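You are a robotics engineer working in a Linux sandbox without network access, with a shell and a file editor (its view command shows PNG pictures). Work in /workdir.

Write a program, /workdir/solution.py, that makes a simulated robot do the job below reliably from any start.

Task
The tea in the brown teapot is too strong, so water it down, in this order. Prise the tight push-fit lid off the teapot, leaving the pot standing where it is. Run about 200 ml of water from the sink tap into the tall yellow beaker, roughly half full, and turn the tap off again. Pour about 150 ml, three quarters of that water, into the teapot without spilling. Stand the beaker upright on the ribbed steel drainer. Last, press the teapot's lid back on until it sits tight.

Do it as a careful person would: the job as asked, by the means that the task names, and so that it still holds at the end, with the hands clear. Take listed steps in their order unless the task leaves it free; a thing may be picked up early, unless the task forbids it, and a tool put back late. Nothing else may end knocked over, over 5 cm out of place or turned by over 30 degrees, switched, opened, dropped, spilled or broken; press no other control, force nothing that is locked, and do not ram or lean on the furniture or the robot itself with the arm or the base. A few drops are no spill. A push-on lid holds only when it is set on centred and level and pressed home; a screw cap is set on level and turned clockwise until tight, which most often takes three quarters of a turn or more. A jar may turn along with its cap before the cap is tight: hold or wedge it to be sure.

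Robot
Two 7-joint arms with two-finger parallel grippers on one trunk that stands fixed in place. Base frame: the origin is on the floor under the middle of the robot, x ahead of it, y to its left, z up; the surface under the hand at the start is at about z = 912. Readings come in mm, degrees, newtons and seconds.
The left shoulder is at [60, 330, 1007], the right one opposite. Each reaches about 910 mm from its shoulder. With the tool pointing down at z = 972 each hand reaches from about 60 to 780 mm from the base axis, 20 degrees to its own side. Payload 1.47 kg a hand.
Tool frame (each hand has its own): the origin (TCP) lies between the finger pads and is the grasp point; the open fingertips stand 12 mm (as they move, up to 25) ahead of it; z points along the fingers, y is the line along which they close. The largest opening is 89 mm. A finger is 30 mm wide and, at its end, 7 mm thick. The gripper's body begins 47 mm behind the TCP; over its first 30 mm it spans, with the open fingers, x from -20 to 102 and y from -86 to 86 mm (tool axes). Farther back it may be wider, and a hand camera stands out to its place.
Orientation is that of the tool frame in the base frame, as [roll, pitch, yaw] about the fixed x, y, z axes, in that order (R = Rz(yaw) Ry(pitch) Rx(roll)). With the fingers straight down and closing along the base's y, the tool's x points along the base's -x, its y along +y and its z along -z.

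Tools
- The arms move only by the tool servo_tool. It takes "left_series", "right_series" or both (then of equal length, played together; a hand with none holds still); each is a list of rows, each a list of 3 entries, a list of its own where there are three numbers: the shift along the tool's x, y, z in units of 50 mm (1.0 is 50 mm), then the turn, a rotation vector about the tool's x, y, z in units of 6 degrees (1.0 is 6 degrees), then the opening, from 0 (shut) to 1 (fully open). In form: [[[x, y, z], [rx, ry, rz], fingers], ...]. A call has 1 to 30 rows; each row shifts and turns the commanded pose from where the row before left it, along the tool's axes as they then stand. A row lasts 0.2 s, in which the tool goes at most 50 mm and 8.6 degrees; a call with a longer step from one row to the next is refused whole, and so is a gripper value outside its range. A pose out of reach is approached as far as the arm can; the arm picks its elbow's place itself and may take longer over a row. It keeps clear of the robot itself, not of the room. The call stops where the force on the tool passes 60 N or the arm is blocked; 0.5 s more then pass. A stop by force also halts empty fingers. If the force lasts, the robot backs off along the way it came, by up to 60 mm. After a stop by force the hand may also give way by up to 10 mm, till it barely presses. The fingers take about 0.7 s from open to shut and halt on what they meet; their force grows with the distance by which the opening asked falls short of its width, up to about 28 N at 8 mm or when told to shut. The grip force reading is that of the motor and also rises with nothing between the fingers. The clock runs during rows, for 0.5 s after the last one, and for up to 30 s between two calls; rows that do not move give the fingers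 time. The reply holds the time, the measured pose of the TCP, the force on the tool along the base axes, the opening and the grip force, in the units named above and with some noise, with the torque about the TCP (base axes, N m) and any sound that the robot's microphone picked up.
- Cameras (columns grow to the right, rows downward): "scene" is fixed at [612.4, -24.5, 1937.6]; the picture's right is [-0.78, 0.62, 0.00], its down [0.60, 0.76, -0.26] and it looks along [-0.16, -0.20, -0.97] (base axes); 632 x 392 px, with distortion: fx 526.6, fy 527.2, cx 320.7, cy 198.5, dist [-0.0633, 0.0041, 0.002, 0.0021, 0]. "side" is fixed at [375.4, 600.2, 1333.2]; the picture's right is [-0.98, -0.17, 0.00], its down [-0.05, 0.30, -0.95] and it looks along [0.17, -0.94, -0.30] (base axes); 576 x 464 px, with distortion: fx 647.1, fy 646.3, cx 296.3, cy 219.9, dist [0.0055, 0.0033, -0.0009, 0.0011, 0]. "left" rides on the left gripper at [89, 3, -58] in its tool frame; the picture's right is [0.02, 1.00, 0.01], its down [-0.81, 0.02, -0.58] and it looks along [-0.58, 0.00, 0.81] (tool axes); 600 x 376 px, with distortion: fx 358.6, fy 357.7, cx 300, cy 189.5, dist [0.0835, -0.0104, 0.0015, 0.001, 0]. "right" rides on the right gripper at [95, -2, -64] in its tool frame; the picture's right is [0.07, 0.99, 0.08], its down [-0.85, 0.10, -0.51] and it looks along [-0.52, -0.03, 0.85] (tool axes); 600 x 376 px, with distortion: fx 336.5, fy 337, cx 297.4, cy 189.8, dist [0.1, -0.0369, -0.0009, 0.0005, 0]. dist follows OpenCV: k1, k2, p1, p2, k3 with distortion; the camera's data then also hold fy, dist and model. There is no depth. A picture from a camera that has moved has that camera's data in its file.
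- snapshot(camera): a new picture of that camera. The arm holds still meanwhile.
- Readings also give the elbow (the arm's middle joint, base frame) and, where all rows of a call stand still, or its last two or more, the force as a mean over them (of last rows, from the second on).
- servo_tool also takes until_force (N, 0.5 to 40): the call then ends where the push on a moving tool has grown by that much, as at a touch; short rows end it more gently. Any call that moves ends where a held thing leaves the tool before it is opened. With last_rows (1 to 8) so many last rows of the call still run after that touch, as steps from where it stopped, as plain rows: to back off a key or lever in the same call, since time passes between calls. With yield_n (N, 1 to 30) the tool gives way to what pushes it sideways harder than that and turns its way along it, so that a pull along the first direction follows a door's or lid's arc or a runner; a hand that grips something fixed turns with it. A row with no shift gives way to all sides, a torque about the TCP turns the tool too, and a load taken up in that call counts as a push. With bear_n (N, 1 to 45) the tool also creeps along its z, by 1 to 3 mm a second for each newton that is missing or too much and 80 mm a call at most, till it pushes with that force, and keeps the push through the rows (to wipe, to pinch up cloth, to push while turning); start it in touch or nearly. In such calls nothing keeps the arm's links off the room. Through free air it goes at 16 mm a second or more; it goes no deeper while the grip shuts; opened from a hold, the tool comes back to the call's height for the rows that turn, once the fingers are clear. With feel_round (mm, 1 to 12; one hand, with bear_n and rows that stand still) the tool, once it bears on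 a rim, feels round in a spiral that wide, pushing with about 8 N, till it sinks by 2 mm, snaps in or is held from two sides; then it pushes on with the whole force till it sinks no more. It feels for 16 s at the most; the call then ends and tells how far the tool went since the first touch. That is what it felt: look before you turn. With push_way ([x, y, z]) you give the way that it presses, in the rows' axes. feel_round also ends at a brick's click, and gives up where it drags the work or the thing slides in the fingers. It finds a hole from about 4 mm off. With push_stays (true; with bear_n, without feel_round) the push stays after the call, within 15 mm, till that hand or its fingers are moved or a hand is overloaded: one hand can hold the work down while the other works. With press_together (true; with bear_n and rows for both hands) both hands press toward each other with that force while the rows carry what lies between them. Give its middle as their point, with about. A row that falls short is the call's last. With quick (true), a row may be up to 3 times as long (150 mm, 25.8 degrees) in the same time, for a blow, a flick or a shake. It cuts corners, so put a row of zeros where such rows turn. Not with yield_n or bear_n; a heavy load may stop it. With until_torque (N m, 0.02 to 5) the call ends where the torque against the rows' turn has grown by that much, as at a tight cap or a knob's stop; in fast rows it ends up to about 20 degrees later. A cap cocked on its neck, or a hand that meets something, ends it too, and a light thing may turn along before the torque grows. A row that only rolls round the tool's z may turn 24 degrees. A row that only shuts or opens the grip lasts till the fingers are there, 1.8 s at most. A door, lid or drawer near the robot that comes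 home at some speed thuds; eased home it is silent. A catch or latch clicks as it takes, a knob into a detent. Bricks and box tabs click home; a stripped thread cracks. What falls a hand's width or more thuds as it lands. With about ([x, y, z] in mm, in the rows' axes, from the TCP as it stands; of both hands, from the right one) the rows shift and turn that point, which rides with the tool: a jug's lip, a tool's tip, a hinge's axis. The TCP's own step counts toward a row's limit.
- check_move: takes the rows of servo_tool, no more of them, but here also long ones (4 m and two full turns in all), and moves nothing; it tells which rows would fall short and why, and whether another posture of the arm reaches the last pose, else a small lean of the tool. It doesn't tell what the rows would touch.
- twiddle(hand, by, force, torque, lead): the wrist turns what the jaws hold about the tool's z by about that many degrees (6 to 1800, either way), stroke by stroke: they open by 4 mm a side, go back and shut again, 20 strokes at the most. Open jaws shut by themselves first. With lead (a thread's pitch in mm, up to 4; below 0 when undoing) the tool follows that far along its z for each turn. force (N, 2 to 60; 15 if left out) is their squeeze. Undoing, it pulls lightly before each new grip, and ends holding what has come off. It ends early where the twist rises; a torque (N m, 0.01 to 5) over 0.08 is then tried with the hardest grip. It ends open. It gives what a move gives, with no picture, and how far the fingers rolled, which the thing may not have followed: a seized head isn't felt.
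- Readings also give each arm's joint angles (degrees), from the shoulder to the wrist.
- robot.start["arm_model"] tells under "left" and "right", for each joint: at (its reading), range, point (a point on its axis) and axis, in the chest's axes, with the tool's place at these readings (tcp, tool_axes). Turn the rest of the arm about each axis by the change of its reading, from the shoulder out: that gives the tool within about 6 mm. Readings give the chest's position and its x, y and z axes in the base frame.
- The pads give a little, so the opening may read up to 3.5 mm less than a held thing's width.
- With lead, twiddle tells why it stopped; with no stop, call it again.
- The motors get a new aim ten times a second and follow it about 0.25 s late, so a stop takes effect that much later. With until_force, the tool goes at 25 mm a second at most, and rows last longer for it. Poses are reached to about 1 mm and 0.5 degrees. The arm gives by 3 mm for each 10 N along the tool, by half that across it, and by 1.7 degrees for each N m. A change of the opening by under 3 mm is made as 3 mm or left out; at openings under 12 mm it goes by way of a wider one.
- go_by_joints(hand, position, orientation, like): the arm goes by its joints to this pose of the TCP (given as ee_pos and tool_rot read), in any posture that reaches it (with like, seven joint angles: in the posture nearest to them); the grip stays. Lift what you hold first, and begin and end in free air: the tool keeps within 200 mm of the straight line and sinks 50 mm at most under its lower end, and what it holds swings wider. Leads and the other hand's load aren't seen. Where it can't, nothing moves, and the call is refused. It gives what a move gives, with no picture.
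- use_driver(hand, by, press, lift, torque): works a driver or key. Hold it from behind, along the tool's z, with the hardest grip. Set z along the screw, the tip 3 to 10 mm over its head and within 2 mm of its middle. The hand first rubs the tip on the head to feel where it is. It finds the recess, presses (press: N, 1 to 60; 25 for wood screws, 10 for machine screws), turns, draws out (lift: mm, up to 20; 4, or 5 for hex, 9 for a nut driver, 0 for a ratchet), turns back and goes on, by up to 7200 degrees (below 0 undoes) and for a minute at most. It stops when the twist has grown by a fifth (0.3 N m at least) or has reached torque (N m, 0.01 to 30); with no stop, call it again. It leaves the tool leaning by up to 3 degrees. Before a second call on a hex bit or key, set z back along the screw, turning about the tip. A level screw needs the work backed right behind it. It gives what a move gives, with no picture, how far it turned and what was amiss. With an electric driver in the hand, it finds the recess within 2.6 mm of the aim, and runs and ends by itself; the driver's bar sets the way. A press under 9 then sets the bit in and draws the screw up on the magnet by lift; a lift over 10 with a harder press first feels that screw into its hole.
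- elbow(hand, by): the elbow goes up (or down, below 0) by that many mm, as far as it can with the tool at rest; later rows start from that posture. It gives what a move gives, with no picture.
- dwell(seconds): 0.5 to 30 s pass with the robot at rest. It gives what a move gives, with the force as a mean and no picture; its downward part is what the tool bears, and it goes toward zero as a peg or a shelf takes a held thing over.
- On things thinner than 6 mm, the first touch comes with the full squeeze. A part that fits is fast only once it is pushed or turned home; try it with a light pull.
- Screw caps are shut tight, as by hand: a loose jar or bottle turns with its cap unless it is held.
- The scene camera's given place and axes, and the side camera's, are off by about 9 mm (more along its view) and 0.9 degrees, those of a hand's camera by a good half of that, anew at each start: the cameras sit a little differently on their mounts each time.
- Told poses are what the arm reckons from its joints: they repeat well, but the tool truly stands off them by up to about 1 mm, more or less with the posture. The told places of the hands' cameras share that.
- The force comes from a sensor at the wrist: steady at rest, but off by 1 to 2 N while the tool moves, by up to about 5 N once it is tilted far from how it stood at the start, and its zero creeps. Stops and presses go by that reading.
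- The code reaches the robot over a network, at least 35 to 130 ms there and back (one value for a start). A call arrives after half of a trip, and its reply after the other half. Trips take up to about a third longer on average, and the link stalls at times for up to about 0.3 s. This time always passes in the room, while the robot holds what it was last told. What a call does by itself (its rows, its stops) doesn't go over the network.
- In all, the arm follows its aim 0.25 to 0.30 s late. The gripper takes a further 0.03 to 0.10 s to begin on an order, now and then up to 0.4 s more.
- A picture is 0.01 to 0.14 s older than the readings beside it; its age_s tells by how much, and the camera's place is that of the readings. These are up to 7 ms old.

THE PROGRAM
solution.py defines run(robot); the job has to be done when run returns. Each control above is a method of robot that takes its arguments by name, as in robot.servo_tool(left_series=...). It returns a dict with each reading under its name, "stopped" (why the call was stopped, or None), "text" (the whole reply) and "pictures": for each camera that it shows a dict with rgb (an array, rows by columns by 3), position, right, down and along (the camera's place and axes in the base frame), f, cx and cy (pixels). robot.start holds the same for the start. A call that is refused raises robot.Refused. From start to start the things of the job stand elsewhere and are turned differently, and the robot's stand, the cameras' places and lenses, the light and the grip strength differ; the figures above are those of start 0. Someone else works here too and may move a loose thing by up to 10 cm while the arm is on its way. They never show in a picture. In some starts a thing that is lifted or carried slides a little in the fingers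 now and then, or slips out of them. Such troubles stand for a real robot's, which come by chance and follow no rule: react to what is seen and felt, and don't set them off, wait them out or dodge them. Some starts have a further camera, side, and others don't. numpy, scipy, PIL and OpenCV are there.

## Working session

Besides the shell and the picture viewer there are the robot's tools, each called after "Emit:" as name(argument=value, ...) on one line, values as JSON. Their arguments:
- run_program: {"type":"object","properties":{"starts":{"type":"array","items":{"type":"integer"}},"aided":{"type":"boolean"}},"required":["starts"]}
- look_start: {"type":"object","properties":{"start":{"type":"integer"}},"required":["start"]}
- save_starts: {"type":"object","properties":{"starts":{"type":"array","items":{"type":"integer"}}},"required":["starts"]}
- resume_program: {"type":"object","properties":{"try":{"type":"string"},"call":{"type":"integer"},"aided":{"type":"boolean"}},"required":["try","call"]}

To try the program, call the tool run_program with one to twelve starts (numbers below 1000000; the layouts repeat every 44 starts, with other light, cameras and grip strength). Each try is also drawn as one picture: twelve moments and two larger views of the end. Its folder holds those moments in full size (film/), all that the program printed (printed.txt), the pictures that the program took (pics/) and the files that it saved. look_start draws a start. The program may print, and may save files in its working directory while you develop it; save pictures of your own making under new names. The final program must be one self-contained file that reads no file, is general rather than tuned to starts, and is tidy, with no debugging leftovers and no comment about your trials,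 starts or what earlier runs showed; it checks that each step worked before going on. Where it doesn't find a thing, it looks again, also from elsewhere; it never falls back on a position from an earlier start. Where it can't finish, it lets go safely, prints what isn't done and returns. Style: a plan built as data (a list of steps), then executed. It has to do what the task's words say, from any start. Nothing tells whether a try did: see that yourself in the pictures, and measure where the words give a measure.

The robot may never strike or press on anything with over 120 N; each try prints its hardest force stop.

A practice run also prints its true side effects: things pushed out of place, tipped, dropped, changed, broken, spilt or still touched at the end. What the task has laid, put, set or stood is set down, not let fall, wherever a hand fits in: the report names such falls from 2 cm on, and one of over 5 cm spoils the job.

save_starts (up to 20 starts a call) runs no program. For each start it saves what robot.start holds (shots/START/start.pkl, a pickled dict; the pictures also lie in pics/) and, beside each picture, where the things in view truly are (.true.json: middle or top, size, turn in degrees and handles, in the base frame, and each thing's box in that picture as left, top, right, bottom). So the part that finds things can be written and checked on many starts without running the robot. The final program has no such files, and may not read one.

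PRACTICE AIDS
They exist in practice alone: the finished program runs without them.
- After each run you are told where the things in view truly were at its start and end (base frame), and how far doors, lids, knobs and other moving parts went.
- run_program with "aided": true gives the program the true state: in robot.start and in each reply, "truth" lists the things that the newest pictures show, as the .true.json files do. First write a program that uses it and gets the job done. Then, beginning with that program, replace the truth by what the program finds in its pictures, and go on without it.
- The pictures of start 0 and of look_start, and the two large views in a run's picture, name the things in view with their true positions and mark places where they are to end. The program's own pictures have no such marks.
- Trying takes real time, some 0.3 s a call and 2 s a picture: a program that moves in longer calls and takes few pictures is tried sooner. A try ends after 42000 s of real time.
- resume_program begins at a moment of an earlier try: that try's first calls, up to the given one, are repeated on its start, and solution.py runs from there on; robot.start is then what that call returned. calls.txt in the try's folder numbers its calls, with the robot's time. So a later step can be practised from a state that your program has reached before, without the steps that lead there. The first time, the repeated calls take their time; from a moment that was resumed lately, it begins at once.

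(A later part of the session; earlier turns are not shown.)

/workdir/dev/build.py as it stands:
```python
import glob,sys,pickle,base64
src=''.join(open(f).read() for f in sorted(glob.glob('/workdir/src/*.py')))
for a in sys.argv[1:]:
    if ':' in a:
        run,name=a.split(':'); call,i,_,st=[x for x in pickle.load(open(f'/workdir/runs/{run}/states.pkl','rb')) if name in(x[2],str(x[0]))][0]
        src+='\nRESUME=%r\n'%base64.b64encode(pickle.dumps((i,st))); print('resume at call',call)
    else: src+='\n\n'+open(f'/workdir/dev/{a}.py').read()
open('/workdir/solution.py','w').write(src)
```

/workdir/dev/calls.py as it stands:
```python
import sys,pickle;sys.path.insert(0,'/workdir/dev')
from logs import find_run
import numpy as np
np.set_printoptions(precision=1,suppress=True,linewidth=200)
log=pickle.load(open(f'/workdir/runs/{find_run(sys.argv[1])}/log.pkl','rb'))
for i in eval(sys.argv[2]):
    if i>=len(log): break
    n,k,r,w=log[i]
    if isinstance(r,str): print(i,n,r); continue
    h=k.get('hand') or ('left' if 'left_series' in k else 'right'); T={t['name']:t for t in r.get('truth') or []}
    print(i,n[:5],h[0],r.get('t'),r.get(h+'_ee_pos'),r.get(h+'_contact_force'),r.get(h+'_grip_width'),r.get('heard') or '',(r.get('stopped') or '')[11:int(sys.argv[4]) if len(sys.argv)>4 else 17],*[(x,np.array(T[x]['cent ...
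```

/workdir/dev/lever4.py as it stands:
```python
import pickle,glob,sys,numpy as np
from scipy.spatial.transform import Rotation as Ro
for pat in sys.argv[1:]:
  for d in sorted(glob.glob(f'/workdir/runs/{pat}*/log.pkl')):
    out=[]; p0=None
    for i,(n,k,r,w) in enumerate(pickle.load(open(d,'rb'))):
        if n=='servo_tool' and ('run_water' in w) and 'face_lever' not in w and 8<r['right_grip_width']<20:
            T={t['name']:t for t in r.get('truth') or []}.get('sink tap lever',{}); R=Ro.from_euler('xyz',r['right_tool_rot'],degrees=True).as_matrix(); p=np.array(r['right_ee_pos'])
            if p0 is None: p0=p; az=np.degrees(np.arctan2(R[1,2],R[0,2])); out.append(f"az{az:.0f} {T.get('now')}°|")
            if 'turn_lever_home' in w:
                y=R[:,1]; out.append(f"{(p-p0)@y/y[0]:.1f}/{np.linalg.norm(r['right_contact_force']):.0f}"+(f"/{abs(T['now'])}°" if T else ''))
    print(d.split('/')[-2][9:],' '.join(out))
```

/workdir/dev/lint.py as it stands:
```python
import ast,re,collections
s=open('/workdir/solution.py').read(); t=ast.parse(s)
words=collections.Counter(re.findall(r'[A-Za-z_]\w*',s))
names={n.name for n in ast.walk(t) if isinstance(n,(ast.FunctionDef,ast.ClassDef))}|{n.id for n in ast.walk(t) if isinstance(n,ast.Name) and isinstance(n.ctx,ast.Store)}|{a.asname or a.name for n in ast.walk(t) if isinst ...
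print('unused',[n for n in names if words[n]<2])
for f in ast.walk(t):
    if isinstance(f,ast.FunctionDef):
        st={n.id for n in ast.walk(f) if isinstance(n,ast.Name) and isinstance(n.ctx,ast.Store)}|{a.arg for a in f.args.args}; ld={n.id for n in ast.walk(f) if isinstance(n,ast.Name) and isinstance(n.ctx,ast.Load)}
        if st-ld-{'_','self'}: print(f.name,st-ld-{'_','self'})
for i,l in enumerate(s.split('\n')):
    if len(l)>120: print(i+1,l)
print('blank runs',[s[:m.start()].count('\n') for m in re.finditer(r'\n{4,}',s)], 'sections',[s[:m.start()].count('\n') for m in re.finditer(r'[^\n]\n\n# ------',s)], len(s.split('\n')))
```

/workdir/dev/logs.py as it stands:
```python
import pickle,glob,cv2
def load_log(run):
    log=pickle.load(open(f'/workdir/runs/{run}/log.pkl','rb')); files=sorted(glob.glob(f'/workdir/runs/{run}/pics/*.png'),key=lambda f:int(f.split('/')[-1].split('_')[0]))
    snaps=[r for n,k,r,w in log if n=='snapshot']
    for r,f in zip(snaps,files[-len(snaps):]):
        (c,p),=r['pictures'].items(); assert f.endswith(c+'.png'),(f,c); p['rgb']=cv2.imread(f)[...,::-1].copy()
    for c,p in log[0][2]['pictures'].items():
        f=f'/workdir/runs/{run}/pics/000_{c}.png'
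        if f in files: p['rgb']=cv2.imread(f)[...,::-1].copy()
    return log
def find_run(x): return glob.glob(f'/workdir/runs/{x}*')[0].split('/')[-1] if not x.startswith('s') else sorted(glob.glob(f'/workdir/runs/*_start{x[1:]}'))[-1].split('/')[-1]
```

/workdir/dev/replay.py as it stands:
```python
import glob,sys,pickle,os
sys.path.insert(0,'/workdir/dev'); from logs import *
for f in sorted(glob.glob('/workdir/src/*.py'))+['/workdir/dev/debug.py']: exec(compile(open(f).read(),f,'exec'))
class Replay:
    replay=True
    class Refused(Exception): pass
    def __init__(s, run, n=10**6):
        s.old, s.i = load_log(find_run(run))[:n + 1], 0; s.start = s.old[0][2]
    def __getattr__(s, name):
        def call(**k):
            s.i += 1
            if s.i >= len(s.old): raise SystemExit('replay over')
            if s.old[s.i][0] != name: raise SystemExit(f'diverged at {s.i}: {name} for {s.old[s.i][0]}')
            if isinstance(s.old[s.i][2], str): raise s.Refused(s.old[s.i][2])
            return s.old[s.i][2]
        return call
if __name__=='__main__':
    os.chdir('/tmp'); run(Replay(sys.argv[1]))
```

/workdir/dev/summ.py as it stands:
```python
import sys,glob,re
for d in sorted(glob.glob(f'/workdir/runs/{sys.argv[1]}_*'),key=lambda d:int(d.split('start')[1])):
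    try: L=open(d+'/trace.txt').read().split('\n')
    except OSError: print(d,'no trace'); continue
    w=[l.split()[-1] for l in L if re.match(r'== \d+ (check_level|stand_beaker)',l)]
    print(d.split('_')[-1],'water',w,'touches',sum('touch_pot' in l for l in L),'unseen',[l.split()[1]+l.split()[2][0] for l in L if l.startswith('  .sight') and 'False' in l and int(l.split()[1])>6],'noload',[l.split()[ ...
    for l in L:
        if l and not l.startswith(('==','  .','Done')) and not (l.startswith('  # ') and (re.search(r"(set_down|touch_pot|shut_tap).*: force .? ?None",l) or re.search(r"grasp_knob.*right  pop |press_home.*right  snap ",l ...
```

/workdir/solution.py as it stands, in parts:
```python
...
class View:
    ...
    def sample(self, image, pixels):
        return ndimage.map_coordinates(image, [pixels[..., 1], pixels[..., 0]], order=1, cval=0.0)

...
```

Emit:
run_program(starts=[3373,1102,4083,4128,4173,4218,4263,4308,4353,4398,4443], aided=true)

```text
start 3373: the program ran to its end; ended at 311 s after 171 calls; force stops 0; side effects: none; picture: runs/040_start3373/film.png
truly, at the start (base frame, mm): teapot middle [464.0, -63.0, 978.0], turned 92.0 degrees; yellow beaker middle [644.0, -221.0, 979.0], turned 158.0 degrees; sink drainer top [625.0, -157.0, 917.0], turned -92.0 degrees; teapot lid middle [464.0, -61.0, 1053.0], turned 92.0 degrees; dinner plate middle [624.0, -348.0, 1058.0], turned -92.0 degrees; dinner plate middle [623.0, -388.0, 1048.0], turned -92.0 degrees; sink tap spout middle [788.0, 84.0, 1170.0], turned to -52.0 degrees (shut 0.0, open 60.0); steel side plate middle [622.0, -428.0, 1037.0], turned -92.0 degrees; dinner plate middle [621.0, -474.0, 1057.0], turned -92.0 degrees
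truly, at the end (base frame, mm): teapot middle [465.0, -63.0, 978.0], turned 92.0 degrees; yellow beaker middle [705.0, -18.0, 979.0], turned -170.0 degrees; sink drainer top [625.0, -157.0, 917.0], turned -92.0 degrees; dinner plate middle [624.0, -348.0, 1058.0], turned -92.0 degrees; dinner plate middle [623.0, -388.0, 1048.0], turned -92.0 degrees; dinner plate middle [621.0, -474.0, 1057.0], turned -92.0 degrees; steel side plate middle [622.0, -428.0, 1037.0], turned -92.0 degrees; teapot lid middle [465.0, -61.0, 1053.0], turned 152.0 degrees
truly, parts that move: sink tap spout turns from 0 (shut) to 60 (open) degrees: -52 at the start, -52 to -52 on the way, -52 at the end; sink tap lever turns from 0 (shut) to 40 (open) degrees: 0 at the start, 0 to 4.8 on the way, -0 at the end

start 1102: the program ran to its end; ended at 245 s after 147 calls; force stops 0; side effects: none; picture: runs/040_start1102/film.png
truly, at the start (base frame, mm): teapot middle [583.0, -207.0, 970.0], turned -5.0 degrees; yellow beaker middle [495.0, -44.0, 971.0], turned 143.0 degrees; teapot lid middle [585.0, -207.0, 1045.0], turned -5.0 degrees; dinner plate middle [565.0, -405.0, 1050.0], turned -95.0 degrees; dinner plate middle [561.0, -444.0, 1040.0], turned -95.0 degrees; steel side plate middle [558.0, -484.0, 1029.0], turned -95.0 degrees; sink tap spout middle [752.0, 18.0, 1162.0], turned to -52.0 degrees (shut 0.0, open 60.0)
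truly, at the end (base frame, mm): teapot middle [583.0, -207.0, 970.0], turned -5.0 degrees; yellow beaker middle [466.0, -59.0, 971.0], turned 145.0 degrees; dinner plate middle [565.0, -405.0, 1050.0], turned -95.0 degrees; dinner plate middle [561.0, -444.0, 1040.0], turned -95.0 degrees; steel side plate middle [558.0, -484.0, 1029.0], turned -95.0 degrees; teapot lid middle [585.0, -207.0, 1045.0], turned -2.0 degrees; dinner plate middle [554.0, -530.0, 1049.0], turned -95.0 degrees
truly, parts that move: sink tap spout turns from 0 (shut) to 60 (open) degrees: -52 at the start, -52 to -52 on the way, -52 at the end; sink tap lever turns from 0 (shut) to 40 (open) degrees: 0 at the start, 0 to 5.9 on the way, -0 at the end

start 4083: the program ran to its end; ended at 236 s after 145 calls; force stops 0; side effects: none; picture: runs/040_start4083/film.png
truly, at the start (base frame, mm): teapot middle [614.0, -198.0, 961.0], turned 6.0 degrees; yellow beaker middle [634.0, -51.0, 963.0], turned 57.0 degrees; sink tap spout middle [742.0, 15.0, 1153.0], turned to -52.0 degrees (shut 0.0, open 60.0); teapot lid middle [616.0, -198.0, 1036.0], turned 6.0 degrees; washing up liquid bottle cap middle [820.0, 175.0, 1143.0], turned -107.0 degrees; sink tap lever middle [781.0, -105.0, 974.0], turned to 0.0 degrees (shut 0.0, open 40.0); washing up liquid bottle middle [822.0, 175.0, 1026.0], turned -107.0 degrees
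truly, at the end (base frame, mm): teapot middle [614.0, -198.0, 961.0], turned 6.0 degrees; yellow beaker middle [535.0, -78.0, 963.0], turned 17.0 degrees; dinner plate middle [565.0, -412.0, 1041.0], turned -93.0 degrees; dinner plate middle [563.0, -451.0, 1031.0], turned -93.0 degrees; steel side plate middle [561.0, -491.0, 1020.0], turned -93.0 degrees; dinner plate middle [558.0, -537.0, 1040.0], turned -93.0 degrees; teapot lid middle [617.0, -198.0, 1036.0], turned 9.0 degrees; steel side plate middle [556.0, -571.0, 1004.0], turned -93.0 degrees
truly, parts that move: sink tap spout turns from 0 (shut) to 60 (open) degrees: -52 at the start, -52 to -52 on the way, -52 at the end; sink tap lever turns from 0 (shut) to 40 (open) degrees: 0 at the start, 0 to 6.6 on the way, -0 at the end

start 4128: the program ran to its end; ended at 266 s after 160 calls; force stops 0; side effects: none; picture: runs/040_start4128/film.png
truly, at the start (base frame, mm): teapot middle [509.0, -299.0, 976.0], turned 174.0 degrees; yellow beaker middle [720.0, -270.0, 978.0], turned 170.0 degrees; sink drainer top [581.0, -266.0, 915.0], turned -96.0 degrees; teapot lid middle [507.0, -299.0, 1051.0], turned 174.0 degrees; sink tap spout middle [762.0, -37.0, 1168.0], turned to -52.0 degrees (shut 0.0, open 60.0)
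truly, at the end (base frame, mm): teapot middle [509.0, -301.0, 976.0], turned 174.0 degrees; yellow beaker middle [649.0, -132.0, 978.0], turned 156.0 degrees; sink drainer top [581.0, -266.0, 915.0], turned -96.0 degrees; teapot lid middle [507.0, -301.0, 1051.0], turned 174.0 degrees; dinner plate middle [567.0, -456.0, 1056.0], turned -96.0 degrees; dinner plate middle [563.0, -496.0, 1046.0], turned -96.0 degrees; steel side plate middle [559.0, -535.0, 1035.0], turned -96.0 degrees; dinner plate middle [554.0, -582.0, 1055.0], turned -96.0 degrees
truly, parts that move: sink tap spout turns from 0 (shut) to 60 (open) degrees: -52 at the start, -52 to -52 on the way, -52 at the end; sink tap lever turns from 0 (shut) to 40 (open) degrees: 0 at the start, 0 to 5.9 on the way, -0 at the end

start 4173: the program ran to its end; ended at 242 s after 143 calls; force stops 0; side effects: none; picture: runs/040_start4173/film.png
truly, at the start (base frame, mm): teapot middle [517.0, -196.0, 974.0], turned 155.0 degrees; yellow beaker middle [453.0, -8.0, 975.0], turned 158.0 degrees; teapot lid middle [515.0, -195.0, 1049.0], turned 155.0 degrees; dinner plate middle [540.0, -387.0, 1054.0], turned -96.0 degrees; dinner plate middle [536.0, -426.0, 1043.0], turned -96.0 degrees; steel side plate middle [532.0, -466.0, 1033.0], turned -96.0 degrees; dinner plate middle [526.0, -512.0, 1053.0], turned -96.0 degrees; sink tap spout middle [738.0, 31.0, 1166.0], turned to -52.0 degrees (shut 0.0, open 60.0)
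truly, at the end (base frame, mm): teapot middle [517.0, -194.0, 974.0], turned 154.0 degrees; yellow beaker middle [427.0, -41.0, 975.0], turned -166.0 degrees; dinner plate middle [540.0, -387.0, 1054.0], turned -96.0 degrees; dinner plate middle [536.0, -426.0, 1043.0], turned -96.0 degrees; teapot lid middle [515.0, -193.0, 1049.0], turned 155.0 degrees; steel side plate middle [532.0, -466.0, 1033.0], turned -96.0 degrees; dinner plate middle [526.0, -512.0, 1053.0], turned -96.0 degrees
truly, parts that move: sink tap spout turns from 0 (shut) to 60 (open) degrees: -52 at the start, -52 to -52 on the way, -52 at the end; sink tap lever turns from 0 (shut) to 40 (open) degrees: 0 at the start, 0 to 6.6 on the way, -0 at the end

start 4218: the program ran to its end; ended at 253 s after 146 calls; force stops 0; side effects: none; picture: runs/040_start4218/film.png
truly, at the start (base frame, mm): teapot middle [455.0, -84.0, 978.0], turned 144.0 degrees; yellow beaker middle [686.0, 22.0, 980.0], turned -57.0 degrees; sink drainer top [585.0, -157.0, 917.0], turned -88.0 degrees; teapot lid middle [453.0, -82.0, 1053.0], turned 144.0 degrees; sink tap spout middle [733.0, 94.0, 1170.0], turned to -52.0 degrees (shut 0.0, open 60.0)
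truly, at the end (base frame, mm): teapot middle [456.0, -85.0, 978.0], turned 144.0 degrees; yellow beaker middle [656.0, -13.0, 980.0], turned -76.0 degrees; sink drainer top [585.0, -157.0, 917.0], turned -88.0 degrees; dinner plate middle [597.0, -348.0, 1058.0], turned -88.0 degrees; dinner plate middle [599.0, -388.0, 1048.0], turned -88.0 degrees; steel side plate middle [601.0, -427.0, 1037.0], turned -88.0 degrees; dinner plate middle [602.0, -474.0, 1057.0], turned -88.0 degrees; teapot lid middle [454.0, -84.0, 1053.0], turned 174.0 degrees
truly, parts that move: sink tap spout turns from 0 (shut) to 60 (open) degrees: -52 at the start, -52 to -52 on the way, -52 at the end; sink tap lever turns from 0 (shut) to 40 (open) degrees: 0 at the start, 0 to 6.9 on the way, 0 at the end

start 4263: the program ran to its end; ended at 234 s after 142 calls; force stops 0; side effects: none; picture: runs/040_start4263/film.png
truly, at the start (base frame, mm): teapot middle [612.0, -104.0, 975.0], turned -77.0 degrees; yellow beaker middle [439.0, -42.0, 976.0], turned -141.0 degrees; sink drainer top [531.0, -205.0, 914.0], turned -95.0 degrees; dinner plate middle [520.0, -396.0, 1055.0], turned -95.0 degrees; dinner plate middle [517.0, -435.0, 1044.0], turned -95.0 degrees; steel side plate middle [514.0, -475.0, 1034.0], turned -95.0 degrees; teapot lid middle [613.0, -106.0, 1050.0], turned -77.0 degrees; sink tap spout middle [708.0, 27.0, 1167.0], turned to -52.0 degrees (shut 0.0, open 60.0); dinner plate middle [510.0, -521.0, 1054.0], turned -95.0 degrees
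truly, at the end (base frame, mm): teapot middle [613.0, -103.0, 975.0], turned -77.0 degrees; yellow beaker middle [421.0, -75.0, 976.0], turned -54.0 degrees; sink drainer top [531.0, -205.0, 914.0], turned -95.0 degrees; dinner plate middle [520.0, -396.0, 1055.0], turned -95.0 degrees; dinner plate middle [517.0, -435.0, 1044.0], turned -95.0 degrees; steel side plate middle [514.0, -475.0, 1034.0], turned -95.0 degrees; dinner plate middle [510.0, -521.0, 1054.0], turned -95.0 degrees; teapot lid middle [613.0, -106.0, 1050.0], turned -107.0 degrees
truly, parts that move: sink tap spout turns from 0 (shut) to 60 (open) degrees: -52 at the start, -52 to -52 on the way, -52 at the end; sink tap lever turns from 0 (shut) to 40 (open) degrees: 0 at the start, 0 to 6.2 on the way, 0 at the end

start 4308: the program ran to its end; ended at 252 s after 154 calls; force stops 0; side effects: none; picture: runs/040_start4308/film.png
truly, at the start (base frame, mm): teapot middle [655.0, -173.0, 964.0], turned -2.0 degrees; yellow beaker middle [499.0, 7.0, 965.0], turned 105.0 degrees; sink drainer top [628.0, -180.0, 902.0], turned -92.0 degrees; teapot lid middle [658.0, -173.0, 1039.0], turned -2.0 degrees; dinner plate middle [627.0, -371.0, 1044.0], turned -92.0 degrees; dinner plate middle [626.0, -411.0, 1033.0], turned -92.0 degrees; steel side plate middle [625.0, -450.0, 1023.0], turned -92.0 degrees
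truly, at the end (base frame, mm): teapot middle [655.0, -173.0, 964.0], turned -2.0 degrees; yellow beaker middle [490.0, -32.0, 965.0], turned 124.0 degrees; dinner plate middle [627.0, -371.0, 1044.0], turned -92.0 degrees; dinner plate middle [626.0, -411.0, 1033.0], turned -92.0 degrees; steel side plate middle [625.0, -450.0, 1023.0], turned -92.0 degrees; dinner plate middle [623.0, -497.0, 1043.0], turned -92.0 degrees; teapot lid middle [658.0, -173.0, 1039.0], turned -31.0 degrees
truly, parts that move: sink tap spout turns from 0 (shut) to 60 (open) degrees: -52 at the start, -52 to -52 on the way, -52 at the end; sink tap lever turns from 0 (shut) to 40 (open) degrees: 0 at the start, 0 to 5.2 on the way, -0 at the end

start 4353: the program ran to its end; ended at 244 s after 147 calls; force stops 0; side effects: none; picture: runs/040_start4353/film.png
truly, at the start (base frame, mm): teapot middle [666.0, -113.0, 971.0], turned 1.0 degrees; yellow beaker middle [462.0, -125.0, 973.0], turned 112.0 degrees; sink drainer top [627.0, -198.0, 910.0], turned -89.0 degrees
truly, at the end (base frame, mm): teapot middle [668.0, -114.0, 971.0], turned 1.0 degrees; yellow beaker middle [479.0, -64.0, 973.0], turned 130.0 degrees; sink drainer top [627.0, -198.0, 910.0], turned -89.0 degrees; dinner plate middle [636.0, -389.0, 1051.0], turned -89.0 degrees; dinner plate middle [637.0, -429.0, 1041.0], turned -89.0 degrees; steel side plate middle [638.0, -468.0, 1030.0], turned -89.0 degrees; dinner plate middle [639.0, -515.0, 1050.0], turned -89.0 degrees
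truly, parts that move: sink tap spout turns from 0 (shut) to 60 (open) degrees: -52 at the start, -52 to -52 on the way, -52 at the end; sink tap lever turns from 0 (shut) to 40 (open) degrees: 0 at the start, 0 to 5.9 on the way, 0 at the end

start 4398: the program ran to its end; ended at 280 s after 165 calls; force stops 0; side effects: none; picture: runs/040_start4398/film.png
truly, at the start (base frame, mm): teapot middle [674.0, -155.0, 966.0], turned 5.0 degrees; yellow beaker middle [804.0, 24.0, 969.0], turned -100.0 degrees
truly, at the end (base frame, mm): teapot middle [675.0, -155.0, 966.0], turned 5.0 degrees; yellow beaker middle [759.0, -13.0, 967.0], turned -137.0 degrees; dinner plate middle [694.0, -353.0, 1046.0], turned -85.0 degrees; dinner plate middle [698.0, -392.0, 1035.0], turned -85.0 degrees; steel side plate middle [702.0, -432.0, 1025.0], turned -85.0 degrees; dinner plate middle [706.0, -478.0, 1045.0], turned -85.0 degrees; teapot lid middle [677.0, -155.0, 1041.0], turned 6.0 degrees
truly, parts that move: sink tap spout turns from 0 (shut) to 60 (open) degrees: -52 at the start, -52 to -52 on the way, -52 at the end; sink tap lever turns from 0 (shut) to 40 (open) degrees: 0 at the start, 0 to 4.7 on the way, 0 at the end

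start 4443: the program ran to its end; ended at 242 s after 142 calls; force stops 0; side effects: none; picture: runs/040_start4443/film.png
truly, at the start (base frame, mm): teapot middle [686.0, -156.0, 965.0], turned -92.0 degrees; yellow beaker middle [527.0, -68.0, 966.0], turned 88.0 degrees; sink drainer top [617.0, -216.0, 904.0], turned -92.0 degrees; sink tap spout middle [784.0, 23.0, 1157.0], turned to -52.0 degrees (shut 0.0, open 60.0); teapot lid middle [686.0, -158.0, 1040.0], turned -92.0 degrees; dinner plate middle [614.0, -407.0, 1045.0], turned -93.0 degrees; washing up liquid bottle cap middle [881.0, 119.0, 1147.0], turned -88.0 degrees; dinner plate middle [613.0, -447.0, 1034.0], turned -92.0 degrees
truly, at the end (base frame, mm): teapot middle [687.0, -156.0, 965.0], turned -92.0 degrees; yellow beaker middle [479.0, -68.0, 966.0], turned 98.0 degrees; sink drainer top [617.0, -216.0, 904.0], turned -92.0 degrees; dinner plate middle [614.0, -407.0, 1045.0], turned -93.0 degrees; dinner plate middle [613.0, -447.0, 1034.0], turned -92.0 degrees; steel side plate middle [611.0, -486.0, 1024.0], turned -92.0 degrees; dinner plate middle [609.0, -533.0, 1044.0], turned -92.0 degrees; steel side plate middle [608.0, -566.0, 1008.0], turned -92.0 degrees
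truly, parts that move: sink tap spout turns from 0 (shut) to 60 (open) degrees: -52 at the start, -52 to -52 on the way, -52 at the end; sink tap lever turns from 0 (shut) to 40 (open) degrees: 0 at the start, 0 to 6.1 on the way, -0 at the end
```

```bash
cd /workdir; python dev/summ.py 040 2>&1 | grep -v "#posture" | cut -c1-170; python dev/events.py 040 | cut -c1-200; python dev/lever4.py 040; for d in runs/040_*; do tail -1 $d/trace.txt | cut -c1-5; done | sort | uniq -c; python dev/postures2.py | tail -5
```

```text
start1102 water ['210', '60'] touches 1 unseen [] noload [] nogauge 1
start3373 water ['210', '53'] touches 1 unseen [] noload [] nogauge 2
        # 102 ['push_lever_home'] servo_tool right stopped in row 28 (right hand): force  None [-3.4, 0.3, 1.6]
start4083 water ['198', '51'] touches 1 unseen [] noload [] nogauge 1
start4128 water ['201', '56'] touches 1 unseen [] noload [] nogauge 2
      run 200 ml of water into the beaker and turn the tap off: the beaker is not where it was
start4173 water ['199', '46'] touches 1 unseen [] noload [] nogauge 1
start4218 water ['202', '50'] touches 1 unseen [] noload [] nogauge 1
start4263 water ['200', '47'] touches 1 unseen [] noload [] nogauge 3
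start4308 water ['202', '59'] touches 1 unseen [] noload [] nogauge 3
        # 147 ['press_home'] servo_tool right  pop [-0.5, 0.2, 0.3]
        # 148 ['feel_for_seat'] servo_tool right  snap [0.3, 0.3, 2.3]
start4353 water ['202', '55'] touches 1 unseen [] noload [] nogauge 2
        #drift 111 left [ 70.    9.6  -2.1 111.4  86.4 -51.6 -62.5] [ 59.   10.2  10.  111.2  84.7 -54.  -61.8]
start4398 water ['206', '61'] touches 1 unseen [] noload [] nogauge 4
start4443 water ['198', '40'] touches 1 unseen [] noload [] nogauge 3
start1102
start3373 47:pick_beaker_up:beaker moved[0, -6, 0]
start4083
start4128 25:grasp_knob:teapot moved[1, -3, 0] 46:make_room_for_beaker:beaker moved[-16, 43, 0] 48:reach:beaker moved[-10, 29, 0]
start4173
start4218 108:reach:beaker slid[5, 1, -2]t0w66
start4263 89:reach:beaker slid[3, 0, 2]t2w66
start4308
start4353
start4398
start4443
1102 az49 0.0°| -5.5/29/3.9° -4.9/34/3.3° -3.8/38/2.5° -1.4/42/1.4° 0.6/45/0.0° 0.7/48/0.0°
3373 az47 0.0°| -5.4/26/4.0° -4.7/26/3.5° -4.0/27/3.0° -3.1/27/2.4° -2.3/28/1.8° -0.3/29/0.7° 0.9/29/0.0°
4083 az51 0.8°| -0.9/12/1.2° 0.8/17/0.2° 1.2/24/0.0°
4128 az50 0.1°| -0.7/15/0.6° 0.1/21/0.0° 0.1/29/0.0°
4173 az43 0.4°| -2.0/12/1.6° -0.1/16/0.7° 0.9/22/0.0° 0.9/26/0.0°
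4218 az57 0.7°| -0.0/9/0.9° 1.1/14/0.2° 1.5/26/0.0° 1.6/33/0.0°
4263 az55 1.1°| 1.0/9/0.4° 1.7/17/0.0° 1.8/25/0.0°
4308 az53 0.0°| -3.2/23/2.4° -2.3/29/1.9° -0.6/33/1.0° 0.7/39/0.0° 0.9/51/0.0°
4353 az57 0.1°| -1.5/17/1.1° -0.4/21/0.3° 0.2/29/0.0° 0.6/38/0.0°
4398 az43 0.0°| -3.8/37/3.0° -1.9/37/1.4° 0.4/38/0.0° 0.4/39/0.0°
4443 az53 0.0°| -2.5/17/1.6° -0.6/20/0.5° -0.2/28/0.0° -0.1/34/0.0° 0.4/36/0.0° 0.4/37/0.0°
     11 Done:
j2<-32 141 11 9
j2 -32..-25 150 0 0
j6<-55 13 2 1
j4>135 25 5 4
easy 529 3 0
```

```bash
cd /workdir && python dev/calls.py 040_start4308 "range(143,155)" "teapot,teapot lid" | cut -c1-200; grep -n -A6 "def lid_is_tight" src/e_hand.py; python dev/calls.py 040_start4128 "range(44,51)" "yellow beaker" | cut -c1-160; python dev/calls.py 040_start3373 "range(45,50)" "yellow beaker" | cut -c1-160
```

```text
143 snaps r None None None None   ('teapot', [655, -174, 964], 0) ('teapot lid', [657, -172, 1080], 2)
144 servo r 233.1 [660.0, -172.2, 1077.2] [-0.6, -0.1, -1.2] 25.2   ('teapot', [655, -174, 964], 0) ('teapot lid', [657, -171, 1051], 1)
145 servo r 235.5 [660.3, -173.3, 1066.0] [-0.4, -0.7, 0.0] 25.2  row 9  ('teapot', [656, -173, 964], 0) ('teapot lid', [658, -173, 1040], 1)
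146 servo r 237.7 [660.4, -173.5, 1064.4] [-3.0, -0.8, 11.9] 25.2 snap  ('teapot', [656, -173, 964], 0) ('teapot lid', [658, -173, 1039], 1)
147 servo r 239.8 [660.4, -172.9, 1063.3] [-0.5, 0.2, 0.3] 25.2 pop  ('teapot', [655, -173, 964], 0) ('teapot lid', [658, -172, 1038], 0)
148 servo r 241.2 [660.5, -172.9, 1063.0] [0.3, 0.3, 2.3] 32.8 snap  ('teapot', [655, -173, 964], 0) ('teapot lid', [658, -173, 1039], 0)
149 servo r 242.6 [660.3, -173.3, 1063.5] [-1.2, -2.0, 2.3] 25.2   ('teapot', [655, -173, 964], 0) ('teapot lid', [658, -173, 1039], 0)
150 servo r 244.7 [660.2, -173.2, 1063.5] [-4.0, -0.2, 17.8] 25.2   ('teapot', [655, -173, 964], 0) ('teapot lid', [658, -173, 1039], 0)
151 servo r 246.9 [660.3, -173.2, 1063.5] [-0.3, -0.9, 3.2] 25.2   ('teapot', [655, -173, 964], 0) ('teapot lid', [658, -173, 1039], 0)
152 servo r 248.3 [660.2, -173.0, 1062.3] [-0.6, -0.3, 0.5] 48.0   ('teapot', [655, -173, 964], 0) ('teapot lid', [658, -173, 1039], 0)
153 servo r 249.7 [660.9, -173.2, 1132.3] [-0.3, -0.1, 0.1] 48.0   ('teapot', [655, -173, 964], 0) ('teapot lid', [658, -173, 1039], 0)
154 servo r 252.3 [380.4, -340.1, 1305.5] [-0.3, -0.1, 0.6] 48.0   ('teapot', [655, -173, 964], 0) ('teapot lid', [658, -173, 1039], 0)
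26:    def lid_is_tight(self):
27-        """The lid snaps as it goes home and pops as it comes loose."""
28-        return re.findall("snap|pop", " ".join(self.sounds))[-1:] == ["snap"]
29-
30-    def wait(self, seconds):
31-        return self.call("dwell", seconds=float(np.clip(seconds, 0.5, 30)))["t"]
32-
44 servo r 80.9 [720.6, -270.6, 1178.3] [-0.4, 0.3, 0.6] 88.6   ('yellow beaker', [720, -270, 978], 0)
45 snaps r None None None None   ('yellow beaker', [720, -270, 978], 0)
46 servo r 82.3 [720.4, -271.4, 1071.4] [-0.3, 0.2, 0.0] 88.6   ('yellow beaker', [704, -227, 978], 2)
47 snaps r None None None None   ('yellow beaker', [701, -218, 980], 6)
48 servo r 84.4 [720.1, -271.1, 1191.4] [-0.2, 0.0, 0.0] 88.6   ('yellow beaker', [694, -198, 978], 0)
49 servo r 87.0 [380.4, -341.2, 1316.1] [-0.2, 0.4, 0.0] 88.6   ('yellow beaker', [694, -198, 978], 0)
50 servo l 91.0 [587.5, -201.8, 1121.6] [0.1, -0.2, 0.3] 88.9   ('yellow beaker', [694, -198, 978], 0)
45 servo l 79.1 [644.8, -157.3, 1019.9] [-0.5, 0.1, 0.2] 88.8   ('yellow beaker', [644, -221, 979], 0)
46 snaps r None None None None   ('yellow beaker', [644, -221, 979], 0)
47 servo l 80.9 [644.4, -223.8, 995.2] [-0.4, -0.1, 0.1] 88.8   ('yellow beaker', [644, -227, 979], 0)
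48 snaps r None None None None   ('yellow beaker', [644, -227, 979], 0)
49 servo l 82.9 [644.4, -223.6, 995.7] [-0.2, -0.5, 2.9] 68.0   ('yellow beaker', [644, -228, 979], 0)
```

```bash
cd /workdir && python dev/build.py && python dev/lint.py && grep -cE "truth|pickle|debug|\.pkl|\.json" solution.py; md5sum solution.py; tail -22 solution.py; python -c "
import random; random.seed(7); L=random.sample(range(44),24); print([random.randrange(200,22000)*44+l for l in L], L)"
```

```text
unused []
blank runs [] sections [] 2000
0
dacb113c22ee069bf97ec7914bd339d6  solution.py
]


def carry_out(step, job):
    for _ in range(step.tries):
        try:
            for action in step.actions:
                action(job)
            return True
        except (Failed, ValueError, cv2.error) as trouble:
            print(f"{step.what}: {trouble}")
    return False


def run(robot):
    job = Job(robot)
    left_over = list(itertools.dropwhile(lambda step: carry_out(step, job), PLAN))
    if left_over:
        left_over = left_over[:-1] + [step for step in WINDING_UP if not carry_out(step, job)]
        print("Not done: " + "; ".join(step.what for step in left_over))
    else:
        print(f"Done: ran about {job.filled:.0f} ml of water and poured about {job.filled - job.world.water:.0f} ml.")
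[918036, 913405, 849357, 97991, 840844, 853062, 580718, 80279, 327576, 75976, 811373, 200774, 426321, 613129, 216774, 788386, 178603, 831936, 453569, 816581, 269369, 157362, 847343, 832375] [20, 9, 25, 3, 4, 34, 6, 23, 40, 32, 13, 2, 5, 33, 30, 38, 7, 28, 17, 29, 1, 18, 35, 27]
```

Emit:
run_program(starts=[918036,913405,849357,97991,840844,853062,580718,80279,327576,75976,811373,200774])

```text
start 918036: the program ran to its end; ended at 264 s after 160 calls; force stops 0; side effects: none; picture: runs/041_start918036/film.png
truly, at the start (base frame, mm): teapot middle [734.0, -213.0, 974.0], turned 172.0 degrees; yellow beaker middle [466.0, -81.0, 974.0], turned 146.0 degrees; sink drainer top [584.0, -252.0, 912.0], turned -96.0 degrees
truly, at the end (base frame, mm): teapot middle [736.0, -213.0, 974.0], turned 172.0 degrees; yellow beaker middle [456.0, -94.0, 974.0], turned -162.0 degrees; sink drainer top [584.0, -252.0, 912.0], turned -96.0 degrees; dinner plate middle [569.0, -442.0, 1053.0], turned -96.0 degrees; dinner plate middle [564.0, -482.0, 1043.0], turned -96.0 degrees; steel side plate middle [560.0, -521.0, 1032.0], turned -96.0 degrees; dinner plate middle [555.0, -567.0, 1052.0], turned -96.0 degrees
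truly, parts that move: sink tap spout turns from 0 (shut) to 60 (open) degrees: -52 at the start, -52 to -52 on the way, -52 at the end; sink tap lever turns from 0 (shut) to 40 (open) degrees: 0 at the start, 0 to 6.3 on the way, -0 at the end
Done: ran about 205 ml of water and poured about 152 ml.

start 913405: the program ran to its end; ended at 242 s after 146 calls; force stops 0; side effects: none; picture: runs/041_start913405/film.png
truly, at the start (base frame, mm): teapot middle [689.0, -138.0, 964.0], turned 7.0 degrees; yellow beaker middle [471.0, -55.0, 965.0], turned -120.0 degrees; sink drainer top [648.0, -160.0, 902.0], turned -91.0 degrees; dinner plate middle [650.0, -351.0, 1044.0], turned -91.0 degrees; dinner plate middle [649.0, -391.0, 1033.0], turned -91.0 degrees; teapot lid middle [691.0, -138.0, 1039.0], turned 7.0 degrees; sink tap spout middle [810.0, 83.0, 1156.0], turned to -52.0 degrees (shut 0.0, open 60.0)
truly, at the end (base frame, mm): teapot middle [690.0, -138.0, 964.0], turned 7.0 degrees; yellow beaker middle [508.0, -14.0, 965.0], turned -103.0 degrees; sink drainer top [648.0, -160.0, 902.0], turned -91.0 degrees; dinner plate middle [650.0, -351.0, 1044.0], turned -91.0 degrees; dinner plate middle [649.0, -391.0, 1033.0], turned -91.0 degrees; dinner plate middle [648.0, -477.0, 1043.0], turned -91.0 degrees; steel side plate middle [649.0, -430.0, 1023.0], turned -91.0 degrees; steel side plate middle [647.0, -510.0, 1007.0], turned -91.0 degrees
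truly, parts that move: sink tap spout turns from 0 (shut) to 60 (open) degrees: -52 at the start, -52 to -52 on the way, -52 at the end; sink tap lever turns from 0 (shut) to 40 (open) degrees: 0 at the start, 0 to 6.4 on the way, 0 at the end
Done: ran about 200 ml of water and poured about 151 ml.

start 849357: the program ran to its end; ended at 248 s after 143 calls; force stops 0; side effects: none; picture: runs/041_start849357/film.png
truly, at the start (base frame, mm): teapot middle [611.0, -236.0, 960.0], turned 179.0 degrees; yellow beaker middle [596.0, -67.0, 962.0], turned -140.0 degrees
truly, at the end (base frame, mm): teapot middle [612.0, -235.0, 960.0], turned 179.0 degrees; yellow beaker middle [686.0, -91.0, 962.0], turned -118.0 degrees; dinner plate middle [594.0, -419.0, 1040.0], turned -93.0 degrees; dinner plate middle [592.0, -458.0, 1030.0], turned -93.0 degrees; teapot lid middle [610.0, -235.0, 1035.0], turned -151.0 degrees; steel side plate middle [590.0, -498.0, 1019.0], turned -93.0 degrees; dinner plate middle [588.0, -545.0, 1039.0], turned -93.0 degrees; steel side plate middle [586.0, -578.0, 1004.0], turned -93.0 degrees
truly, parts that move: sink tap spout turns from 0 (shut) to 60 (open) degrees: -52 at the start, -52 to -52 on the way, -52 at the end; sink tap lever turns from 0 (shut) to 40 (open) degrees: 0 at the start, 0 to 6.3 on the way, 0 at the end
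Done: ran about 203 ml of water and poured about 158 ml.

start 97991: the program ran to its end; ended at 248 s after 145 calls; force stops 0; side effects: none; picture: runs/041_start97991/film.png
truly, at the start (base frame, mm): teapot middle [527.0, -191.0, 960.0], turned 7.0 degrees; yellow beaker middle [547.0, -27.0, 962.0], turned -162.0 degrees; sink drainer top [619.0, -139.0, 899.0], turned -83.0 degrees; teapot lid middle [529.0, -191.0, 1035.0], turned 7.0 degrees; dinner plate middle [646.0, -328.0, 1040.0], turned -84.0 degrees; dinner plate middle [650.0, -368.0, 1030.0], turned -83.0 degrees; sink tap spout middle [747.0, 123.0, 1152.0], turned to -52.0 degrees (shut 0.0, open 60.0)
truly, at the end (base frame, mm): teapot middle [528.0, -192.0, 960.0], turned 7.0 degrees; yellow beaker middle [509.0, -14.0, 962.0], turned -155.0 degrees; sink drainer top [619.0, -139.0, 899.0], turned -83.0 degrees; teapot lid middle [530.0, -192.0, 1035.0], turned 36.0 degrees; dinner plate middle [646.0, -328.0, 1040.0], turned -84.0 degrees; dinner plate middle [650.0, -368.0, 1030.0], turned -83.0 degrees; steel side plate middle [655.0, -407.0, 1019.0], turned -83.0 degrees; dinner plate middle [660.0, -454.0, 1039.0], turned -83.0 degrees
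truly, parts that move: sink tap spout turns from 0 (shut) to 60 (open) degrees: -52 at the start, -52 to -52 on the way, -52 at the end; sink tap lever turns from 0 (shut) to 40 (open) degrees: 0 at the start, 0 to 6.1 on the way, -0 at the end
Done: ran about 203 ml of water and poured about 143 ml.

start 840844: the program ran to its end; ended at 240 s after 146 calls; force stops 0; side effects: none; picture: runs/041_start840844/film.png
truly, at the start (base frame, mm): teapot middle [577.0, -98.0, 970.0], turned 13.0 degrees; yellow beaker middle [455.0, 54.0, 971.0], turned 79.0 degrees; teapot lid middle [579.0, -97.0, 1045.0], turned 13.0 degrees; sink tap spout middle [777.0, 144.0, 1162.0], turned to -52.0 degrees (shut 0.0, open 60.0)
truly, at the end (base frame, mm): teapot middle [576.0, -98.0, 970.0], turned 13.0 degrees; yellow beaker middle [483.0, 21.0, 971.0], turned 83.0 degrees; dinner plate middle [653.0, -301.0, 1050.0], turned -87.0 degrees; dinner plate middle [655.0, -341.0, 1040.0], turned -86.0 degrees; dinner plate middle [661.0, -427.0, 1049.0], turned -86.0 degrees; steel side plate middle [658.0, -381.0, 1029.0], turned -86.0 degrees; teapot lid middle [578.0, -97.0, 1045.0], turned 13.0 degrees
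truly, parts that move: sink tap spout turns from 0 (shut) to 60 (open) degrees: -52 at the start, -52 to -52 on the way, -52 at the end; sink tap lever turns from 0 (shut) to 40 (open) degrees: 0 at the start, 0 to 6.5 on the way, 0 at the end
Done: ran about 203 ml of water and poured about 151 ml.

start 853062: the program ran to its end; ended at 236 s after 144 calls; force stops 0; side effects: none; picture: runs/041_start853062/film.png
truly, at the start (base frame, mm): teapot middle [598.0, -207.0, 961.0], turned 176.0 degrees; yellow beaker middle [398.0, -168.0, 963.0], turned -23.0 degrees; teapot lid middle [596.0, -207.0, 1036.0], turned 176.0 degrees; dinner plate middle [586.0, -402.0, 1041.0], turned -90.0 degrees; dinner plate middle [586.0, -441.0, 1031.0], turned -90.0 degrees; steel side plate middle [586.0, -481.0, 1020.0], turned -90.0 degrees; sink tap spout middle [739.0, 35.0, 1153.0], turned to -52.0 degrees (shut 0.0, open 60.0)
truly, at the end (base frame, mm): teapot middle [598.0, -207.0, 961.0], turned 176.0 degrees; yellow beaker middle [686.0, -70.0, 963.0], turned 9.0 degrees; dinner plate middle [586.0, -402.0, 1041.0], turned -90.0 degrees; dinner plate middle [586.0, -441.0, 1031.0], turned -90.0 degrees; teapot lid middle [595.0, -207.0, 1036.0], turned 177.0 degrees; steel side plate middle [586.0, -481.0, 1020.0], turned -90.0 degrees; dinner plate middle [586.0, -528.0, 1040.0], turned -90.0 degrees; hand wash bottle cap middle [801.0, 339.0, 1148.0], turned -43.0 degrees; red dish cloth middle [601.0, 599.0, 1011.0], its own corners [[515.0, 678.0, 1016.0], [541.0, 509.0, 1002.0], [673.0, 518.0, 993.0], [649.0, 700.0, 1000.0]], 100% lying open
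truly, parts that move: sink tap spout turns from 0 (shut) to 60 (open) degrees: -52 at the start, -52 to -52 on the way, -52 at the end; sink tap lever turns from 0 (shut) to 40 (open) degrees: 0 at the start, 0 to 5.5 on the way, 0 at the end
Done: ran about 199 ml of water and poured about 144 ml.

start 580718: the program ran to its end; ended at 254 s after 155 calls; force stops 0; side effects: none; picture: runs/041_start580718/film.png
truly, at the start (base frame, mm): teapot middle [511.0, -134.0, 974.0], turned 3.0 degrees; yellow beaker middle [711.0, 32.0, 975.0], turned -129.0 degrees; sink drainer top [626.0, -121.0, 913.0], turned -86.0 degrees; teapot lid middle [513.0, -134.0, 1049.0], turned 3.0 degrees
truly, at the end (base frame, mm): teapot middle [510.0, -135.0, 974.0], turned 3.0 degrees; yellow beaker middle [669.0, 22.0, 975.0], turned -165.0 degrees; sink drainer top [626.0, -121.0, 913.0], turned -86.0 degrees; teapot lid middle [512.0, -135.0, 1049.0], turned 3.0 degrees; dinner plate middle [645.0, -311.0, 1054.0], turned -86.0 degrees; dinner plate middle [648.0, -350.0, 1043.0], turned -86.0 degrees; dinner plate middle [654.0, -436.0, 1053.0], turned -86.0 degrees; steel side plate middle [651.0, -390.0, 1033.0], turned -86.0 degrees; steel side plate middle [657.0, -469.0, 1017.0], turned -86.0 degrees
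truly, parts that move: sink tap spout turns from 0 (shut) to 60 (open) degrees: -52 at the start, -52 to -52 on the way, -52 at the end; sink tap lever turns from 0 (shut) to 40 (open) degrees: 0 at the start, 0 to 6.3 on the way, 0 at the end
Done: ran about 203 ml of water and poured about 160 ml.

start 80279: the program ran to its end; ended at 239 s after 138 calls; force stops 0; side effects: none; picture: runs/041_start80279/film.png
truly, at the start (base frame, mm): teapot middle [571.0, -213.0, 964.0], turned 2.0 degrees; yellow beaker middle [555.0, -6.0, 965.0], turned 57.0 degrees; sink drainer top [554.0, -174.0, 903.0], turned -88.0 degrees; sink tap spout middle [702.0, 77.0, 1156.0], turned to -52.0 degrees (shut 0.0, open 60.0); washing up liquid bottle cap middle [757.0, 162.0, 1145.0], turned -38.0 degrees; teapot lid middle [573.0, -213.0, 1039.0], turned 2.0 degrees; dinner plate middle [566.0, -365.0, 1044.0], turned -88.0 degrees; washing up liquid bottle middle [757.0, 162.0, 1028.0], turned -38.0 degrees; dinner plate middle [568.0, -404.0, 1033.0], turned -88.0 degrees; sink tap lever middle [752.0, -39.0, 976.0], turned to 0.0 degrees (shut 0.0, open 40.0); steel side plate middle [569.0, -444.0, 1023.0], turned -88.0 degrees; hand wash bottle cap middle [743.0, 363.0, 1151.0], turned -99.0 degrees; dinner plate middle [571.0, -490.0, 1043.0], turned -88.0 degrees
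truly, at the end (base frame, mm): teapot middle [571.0, -213.0, 964.0], turned 2.0 degrees; yellow beaker middle [529.0, -34.0, 965.0], turned 48.0 degrees; sink drainer top [554.0, -174.0, 903.0], turned -88.0 degrees; dinner plate middle [566.0, -365.0, 1044.0], turned -88.0 degrees; dinner plate middle [568.0, -404.0, 1033.0], turned -88.0 degrees; steel side plate middle [569.0, -444.0, 1023.0], turned -88.0 degrees; dinner plate middle [571.0, -490.0, 1043.0], turned -88.0 degrees; teapot lid middle [573.0, -213.0, 1039.0], turned -58.0 degrees; hand wash bottle cap middle [743.0, 363.0, 1151.0], turned -99.0 degrees; steel side plate middle [572.0, -524.0, 1007.0], turned -88.0 degrees; sink tap spout middle [702.0, 77.0, 1156.0], turned to -52.0 degrees (shut 0.0, open 60.0); washing up liquid bottle cap middle [757.0, 162.0, 1145.0], turned -38.0 degrees; red dish cloth middle [544.0, 636.0, 1013.0], its own corners [[455.0, 712.0, 1018.0], [487.0, 544.0, 1005.0], [618.0, 558.0, 996.0], [588.0, 739.0, 1003.0]], 100% lying open
truly, parts that move: sink tap spout turns from 0 (shut) to 60 (open) degrees: -52 at the start, -52 to -52 on the way, -52 at the end; sink tap lever turns from 0 (shut) to 40 (open) degrees: 0 at the start, 0 to 7 on the way, 0 at the end
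Done: ran about 202 ml of water and poured about 152 ml.

start 327576: the program ran to its end; ended at 251 s after 145 calls; force stops 0; side effects: none; picture: runs/041_start327576/film.png
truly, at the start (base frame, mm): teapot middle [655.0, -173.0, 964.0], turned -2.0 degrees; yellow beaker middle [499.0, 7.0, 965.0], turned 105.0 degrees; teapot lid middle [658.0, -173.0, 1039.0], turned -2.0 degrees; dinner plate middle [627.0, -371.0, 1044.0], turned -92.0 degrees; dinner plate middle [626.0, -411.0, 1033.0], turned -92.0 degrees; steel side plate middle [625.0, -450.0, 1023.0], turned -92.0 degrees
truly, at the end (base frame, mm): teapot middle [657.0, -172.0, 964.0], turned -2.0 degrees; yellow beaker middle [488.0, -34.0, 965.0], turned 113.0 degrees; dinner plate middle [627.0, -371.0, 1044.0], turned -92.0 degrees; dinner plate middle [626.0, -411.0, 1033.0], turned -92.0 degrees; steel side plate middle [625.0, -450.0, 1023.0], turned -92.0 degrees; dinner plate middle [623.0, -497.0, 1043.0], turned -92.0 degrees; teapot lid middle [659.0, -172.0, 1039.0], turned -2.0 degrees
truly, parts that move: sink tap spout turns from 0 (shut) to 60 (open) degrees: -52 at the start, -52 to -52 on the way, -52 at the end; sink tap lever turns from 0 (shut) to 40 (open) degrees: 0 at the start, 0 to 6.2 on the way, -0 at the end
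Done: ran about 193 ml of water and poured about 150 ml.

start 75976: the program ran to its end; ended at 243 s after 150 calls; force stops 0; side effects: none; picture: runs/041_start75976/film.png
truly, at the start (base frame, mm): teapot middle [553.0, -243.0, 979.0], turned -4.0 degrees; yellow beaker middle [467.0, -67.0, 980.0], turned -8.0 degrees; sink drainer top [601.0, -226.0, 918.0], turned -94.0 degrees; teapot lid middle [556.0, -243.0, 1054.0], turned -4.0 degrees
truly, at the end (base frame, mm): teapot middle [554.0, -244.0, 979.0], turned -4.0 degrees; yellow beaker middle [463.0, -98.0, 980.0], turned -3.0 degrees; sink drainer top [601.0, -226.0, 918.0], turned -94.0 degrees; teapot lid middle [557.0, -244.0, 1054.0], turned -3.0 degrees; dinner plate middle [593.0, -417.0, 1059.0], turned -94.0 degrees; dinner plate middle [591.0, -457.0, 1049.0], turned -94.0 degrees; steel side plate middle [588.0, -497.0, 1038.0], turned -94.0 degrees; dinner plate middle [585.0, -543.0, 1058.0], turned -94.0 degrees
truly, parts that move: sink tap spout turns from 0 (shut) to 60 (open) degrees: -52 at the start, -52 to -52 on the way, -52 at the end; sink tap lever turns from 0 (shut) to 40 (open) degrees: 0 at the start, 0 to 6.8 on the way, 0 at the end
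Done: ran about 203 ml of water and poured about 149 ml.

start 811373: the program ran to its end; ended at 230 s after 141 calls; force stops 0; side effects: none; picture: runs/041_start811373/film.png
truly, at the start (base frame, mm): teapot middle [574.0, -179.0, 960.0], turned -10.0 degrees; yellow beaker middle [634.0, -24.0, 961.0], turned 136.0 degrees; teapot lid middle [576.0, -180.0, 1035.0], turned -10.0 degrees; dinner plate middle [610.0, -362.0, 1040.0], turned -93.0 degrees; dinner plate middle [608.0, -402.0, 1030.0], turned -93.0 degrees; sink tap spout middle [781.0, 67.0, 1152.0], turned to -52.0 degrees (shut 0.0, open 60.0); steel side plate middle [606.0, -442.0, 1019.0], turned -93.0 degrees; dinner plate middle [604.0, -488.0, 1039.0], turned -93.0 degrees
truly, at the end (base frame, mm): teapot middle [574.0, -180.0, 960.0], turned -10.0 degrees; yellow beaker middle [671.0, -32.0, 961.0], turned 125.0 degrees; dinner plate middle [610.0, -362.0, 1040.0], turned -93.0 degrees; dinner plate middle [608.0, -402.0, 1030.0], turned -93.0 degrees; teapot lid middle [577.0, -181.0, 1035.0], turned -11.0 degrees; steel side plate middle [606.0, -442.0, 1019.0], turned -93.0 degrees; dinner plate middle [604.0, -488.0, 1039.0], turned -93.0 degrees
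truly, parts that move: sink tap spout turns from 0 (shut) to 60 (open) degrees: -52 at the start, -52 to -52 on the way, -52 at the end; sink tap lever turns from 0 (shut) to 40 (open) degrees: 0 at the start, 0 to 6.8 on the way, 0 at the end
Done: ran about 201 ml of water and poured about 148 ml.

start 200774: the program ran to its end; ended at 264 s after 152 calls; force stops 0; side effects: none; picture: runs/041_start200774/film.png
truly, at the start (base frame, mm): teapot middle [583.0, -207.0, 970.0], turned -5.0 degrees; yellow beaker middle [495.0, -44.0, 971.0], turned 143.0 degrees; sink tap spout middle [752.0, 18.0, 1162.0], turned to -52.0 degrees (shut 0.0, open 60.0); teapot lid middle [585.0, -207.0, 1045.0], turned -5.0 degrees; dinner plate middle [565.0, -405.0, 1050.0], turned -95.0 degrees; dinner plate middle [561.0, -444.0, 1040.0], turned -95.0 degrees; washing up liquid bottle cap middle [835.0, 118.0, 1152.0], turned -56.0 degrees; steel side plate middle [558.0, -484.0, 1029.0], turned -95.0 degrees; dinner plate middle [554.0, -530.0, 1049.0], turned -95.0 degrees; sink tap lever middle [787.0, -103.0, 983.0], turned to 0.0 degrees (shut 0.0, open 40.0); washing up liquid bottle middle [837.0, 118.0, 1035.0], turned -56.0 degrees
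truly, at the end (base frame, mm): teapot middle [584.0, -207.0, 970.0], turned -5.0 degrees; yellow beaker middle [442.0, -59.0, 971.0], turned 177.0 degrees; dinner plate middle [565.0, -405.0, 1050.0], turned -95.0 degrees; dinner plate middle [561.0, -444.0, 1040.0], turned -95.0 degrees; steel side plate middle [558.0, -484.0, 1029.0], turned -95.0 degrees; teapot lid middle [586.0, -207.0, 1045.0], turned -5.0 degrees; dinner plate middle [554.0, -530.0, 1049.0], turned -95.0 degrees
truly, parts that move: sink tap spout turns from 0 (shut) to 60 (open) degrees: -52 at the start, -52 to -52 on the way, -52 at the end; sink tap lever turns from 0 (shut) to 40 (open) degrees: 0 at the start, 0 to 6 on the way, -0 at the end
Done: ran about 208 ml of water and poured about 146 ml.
```

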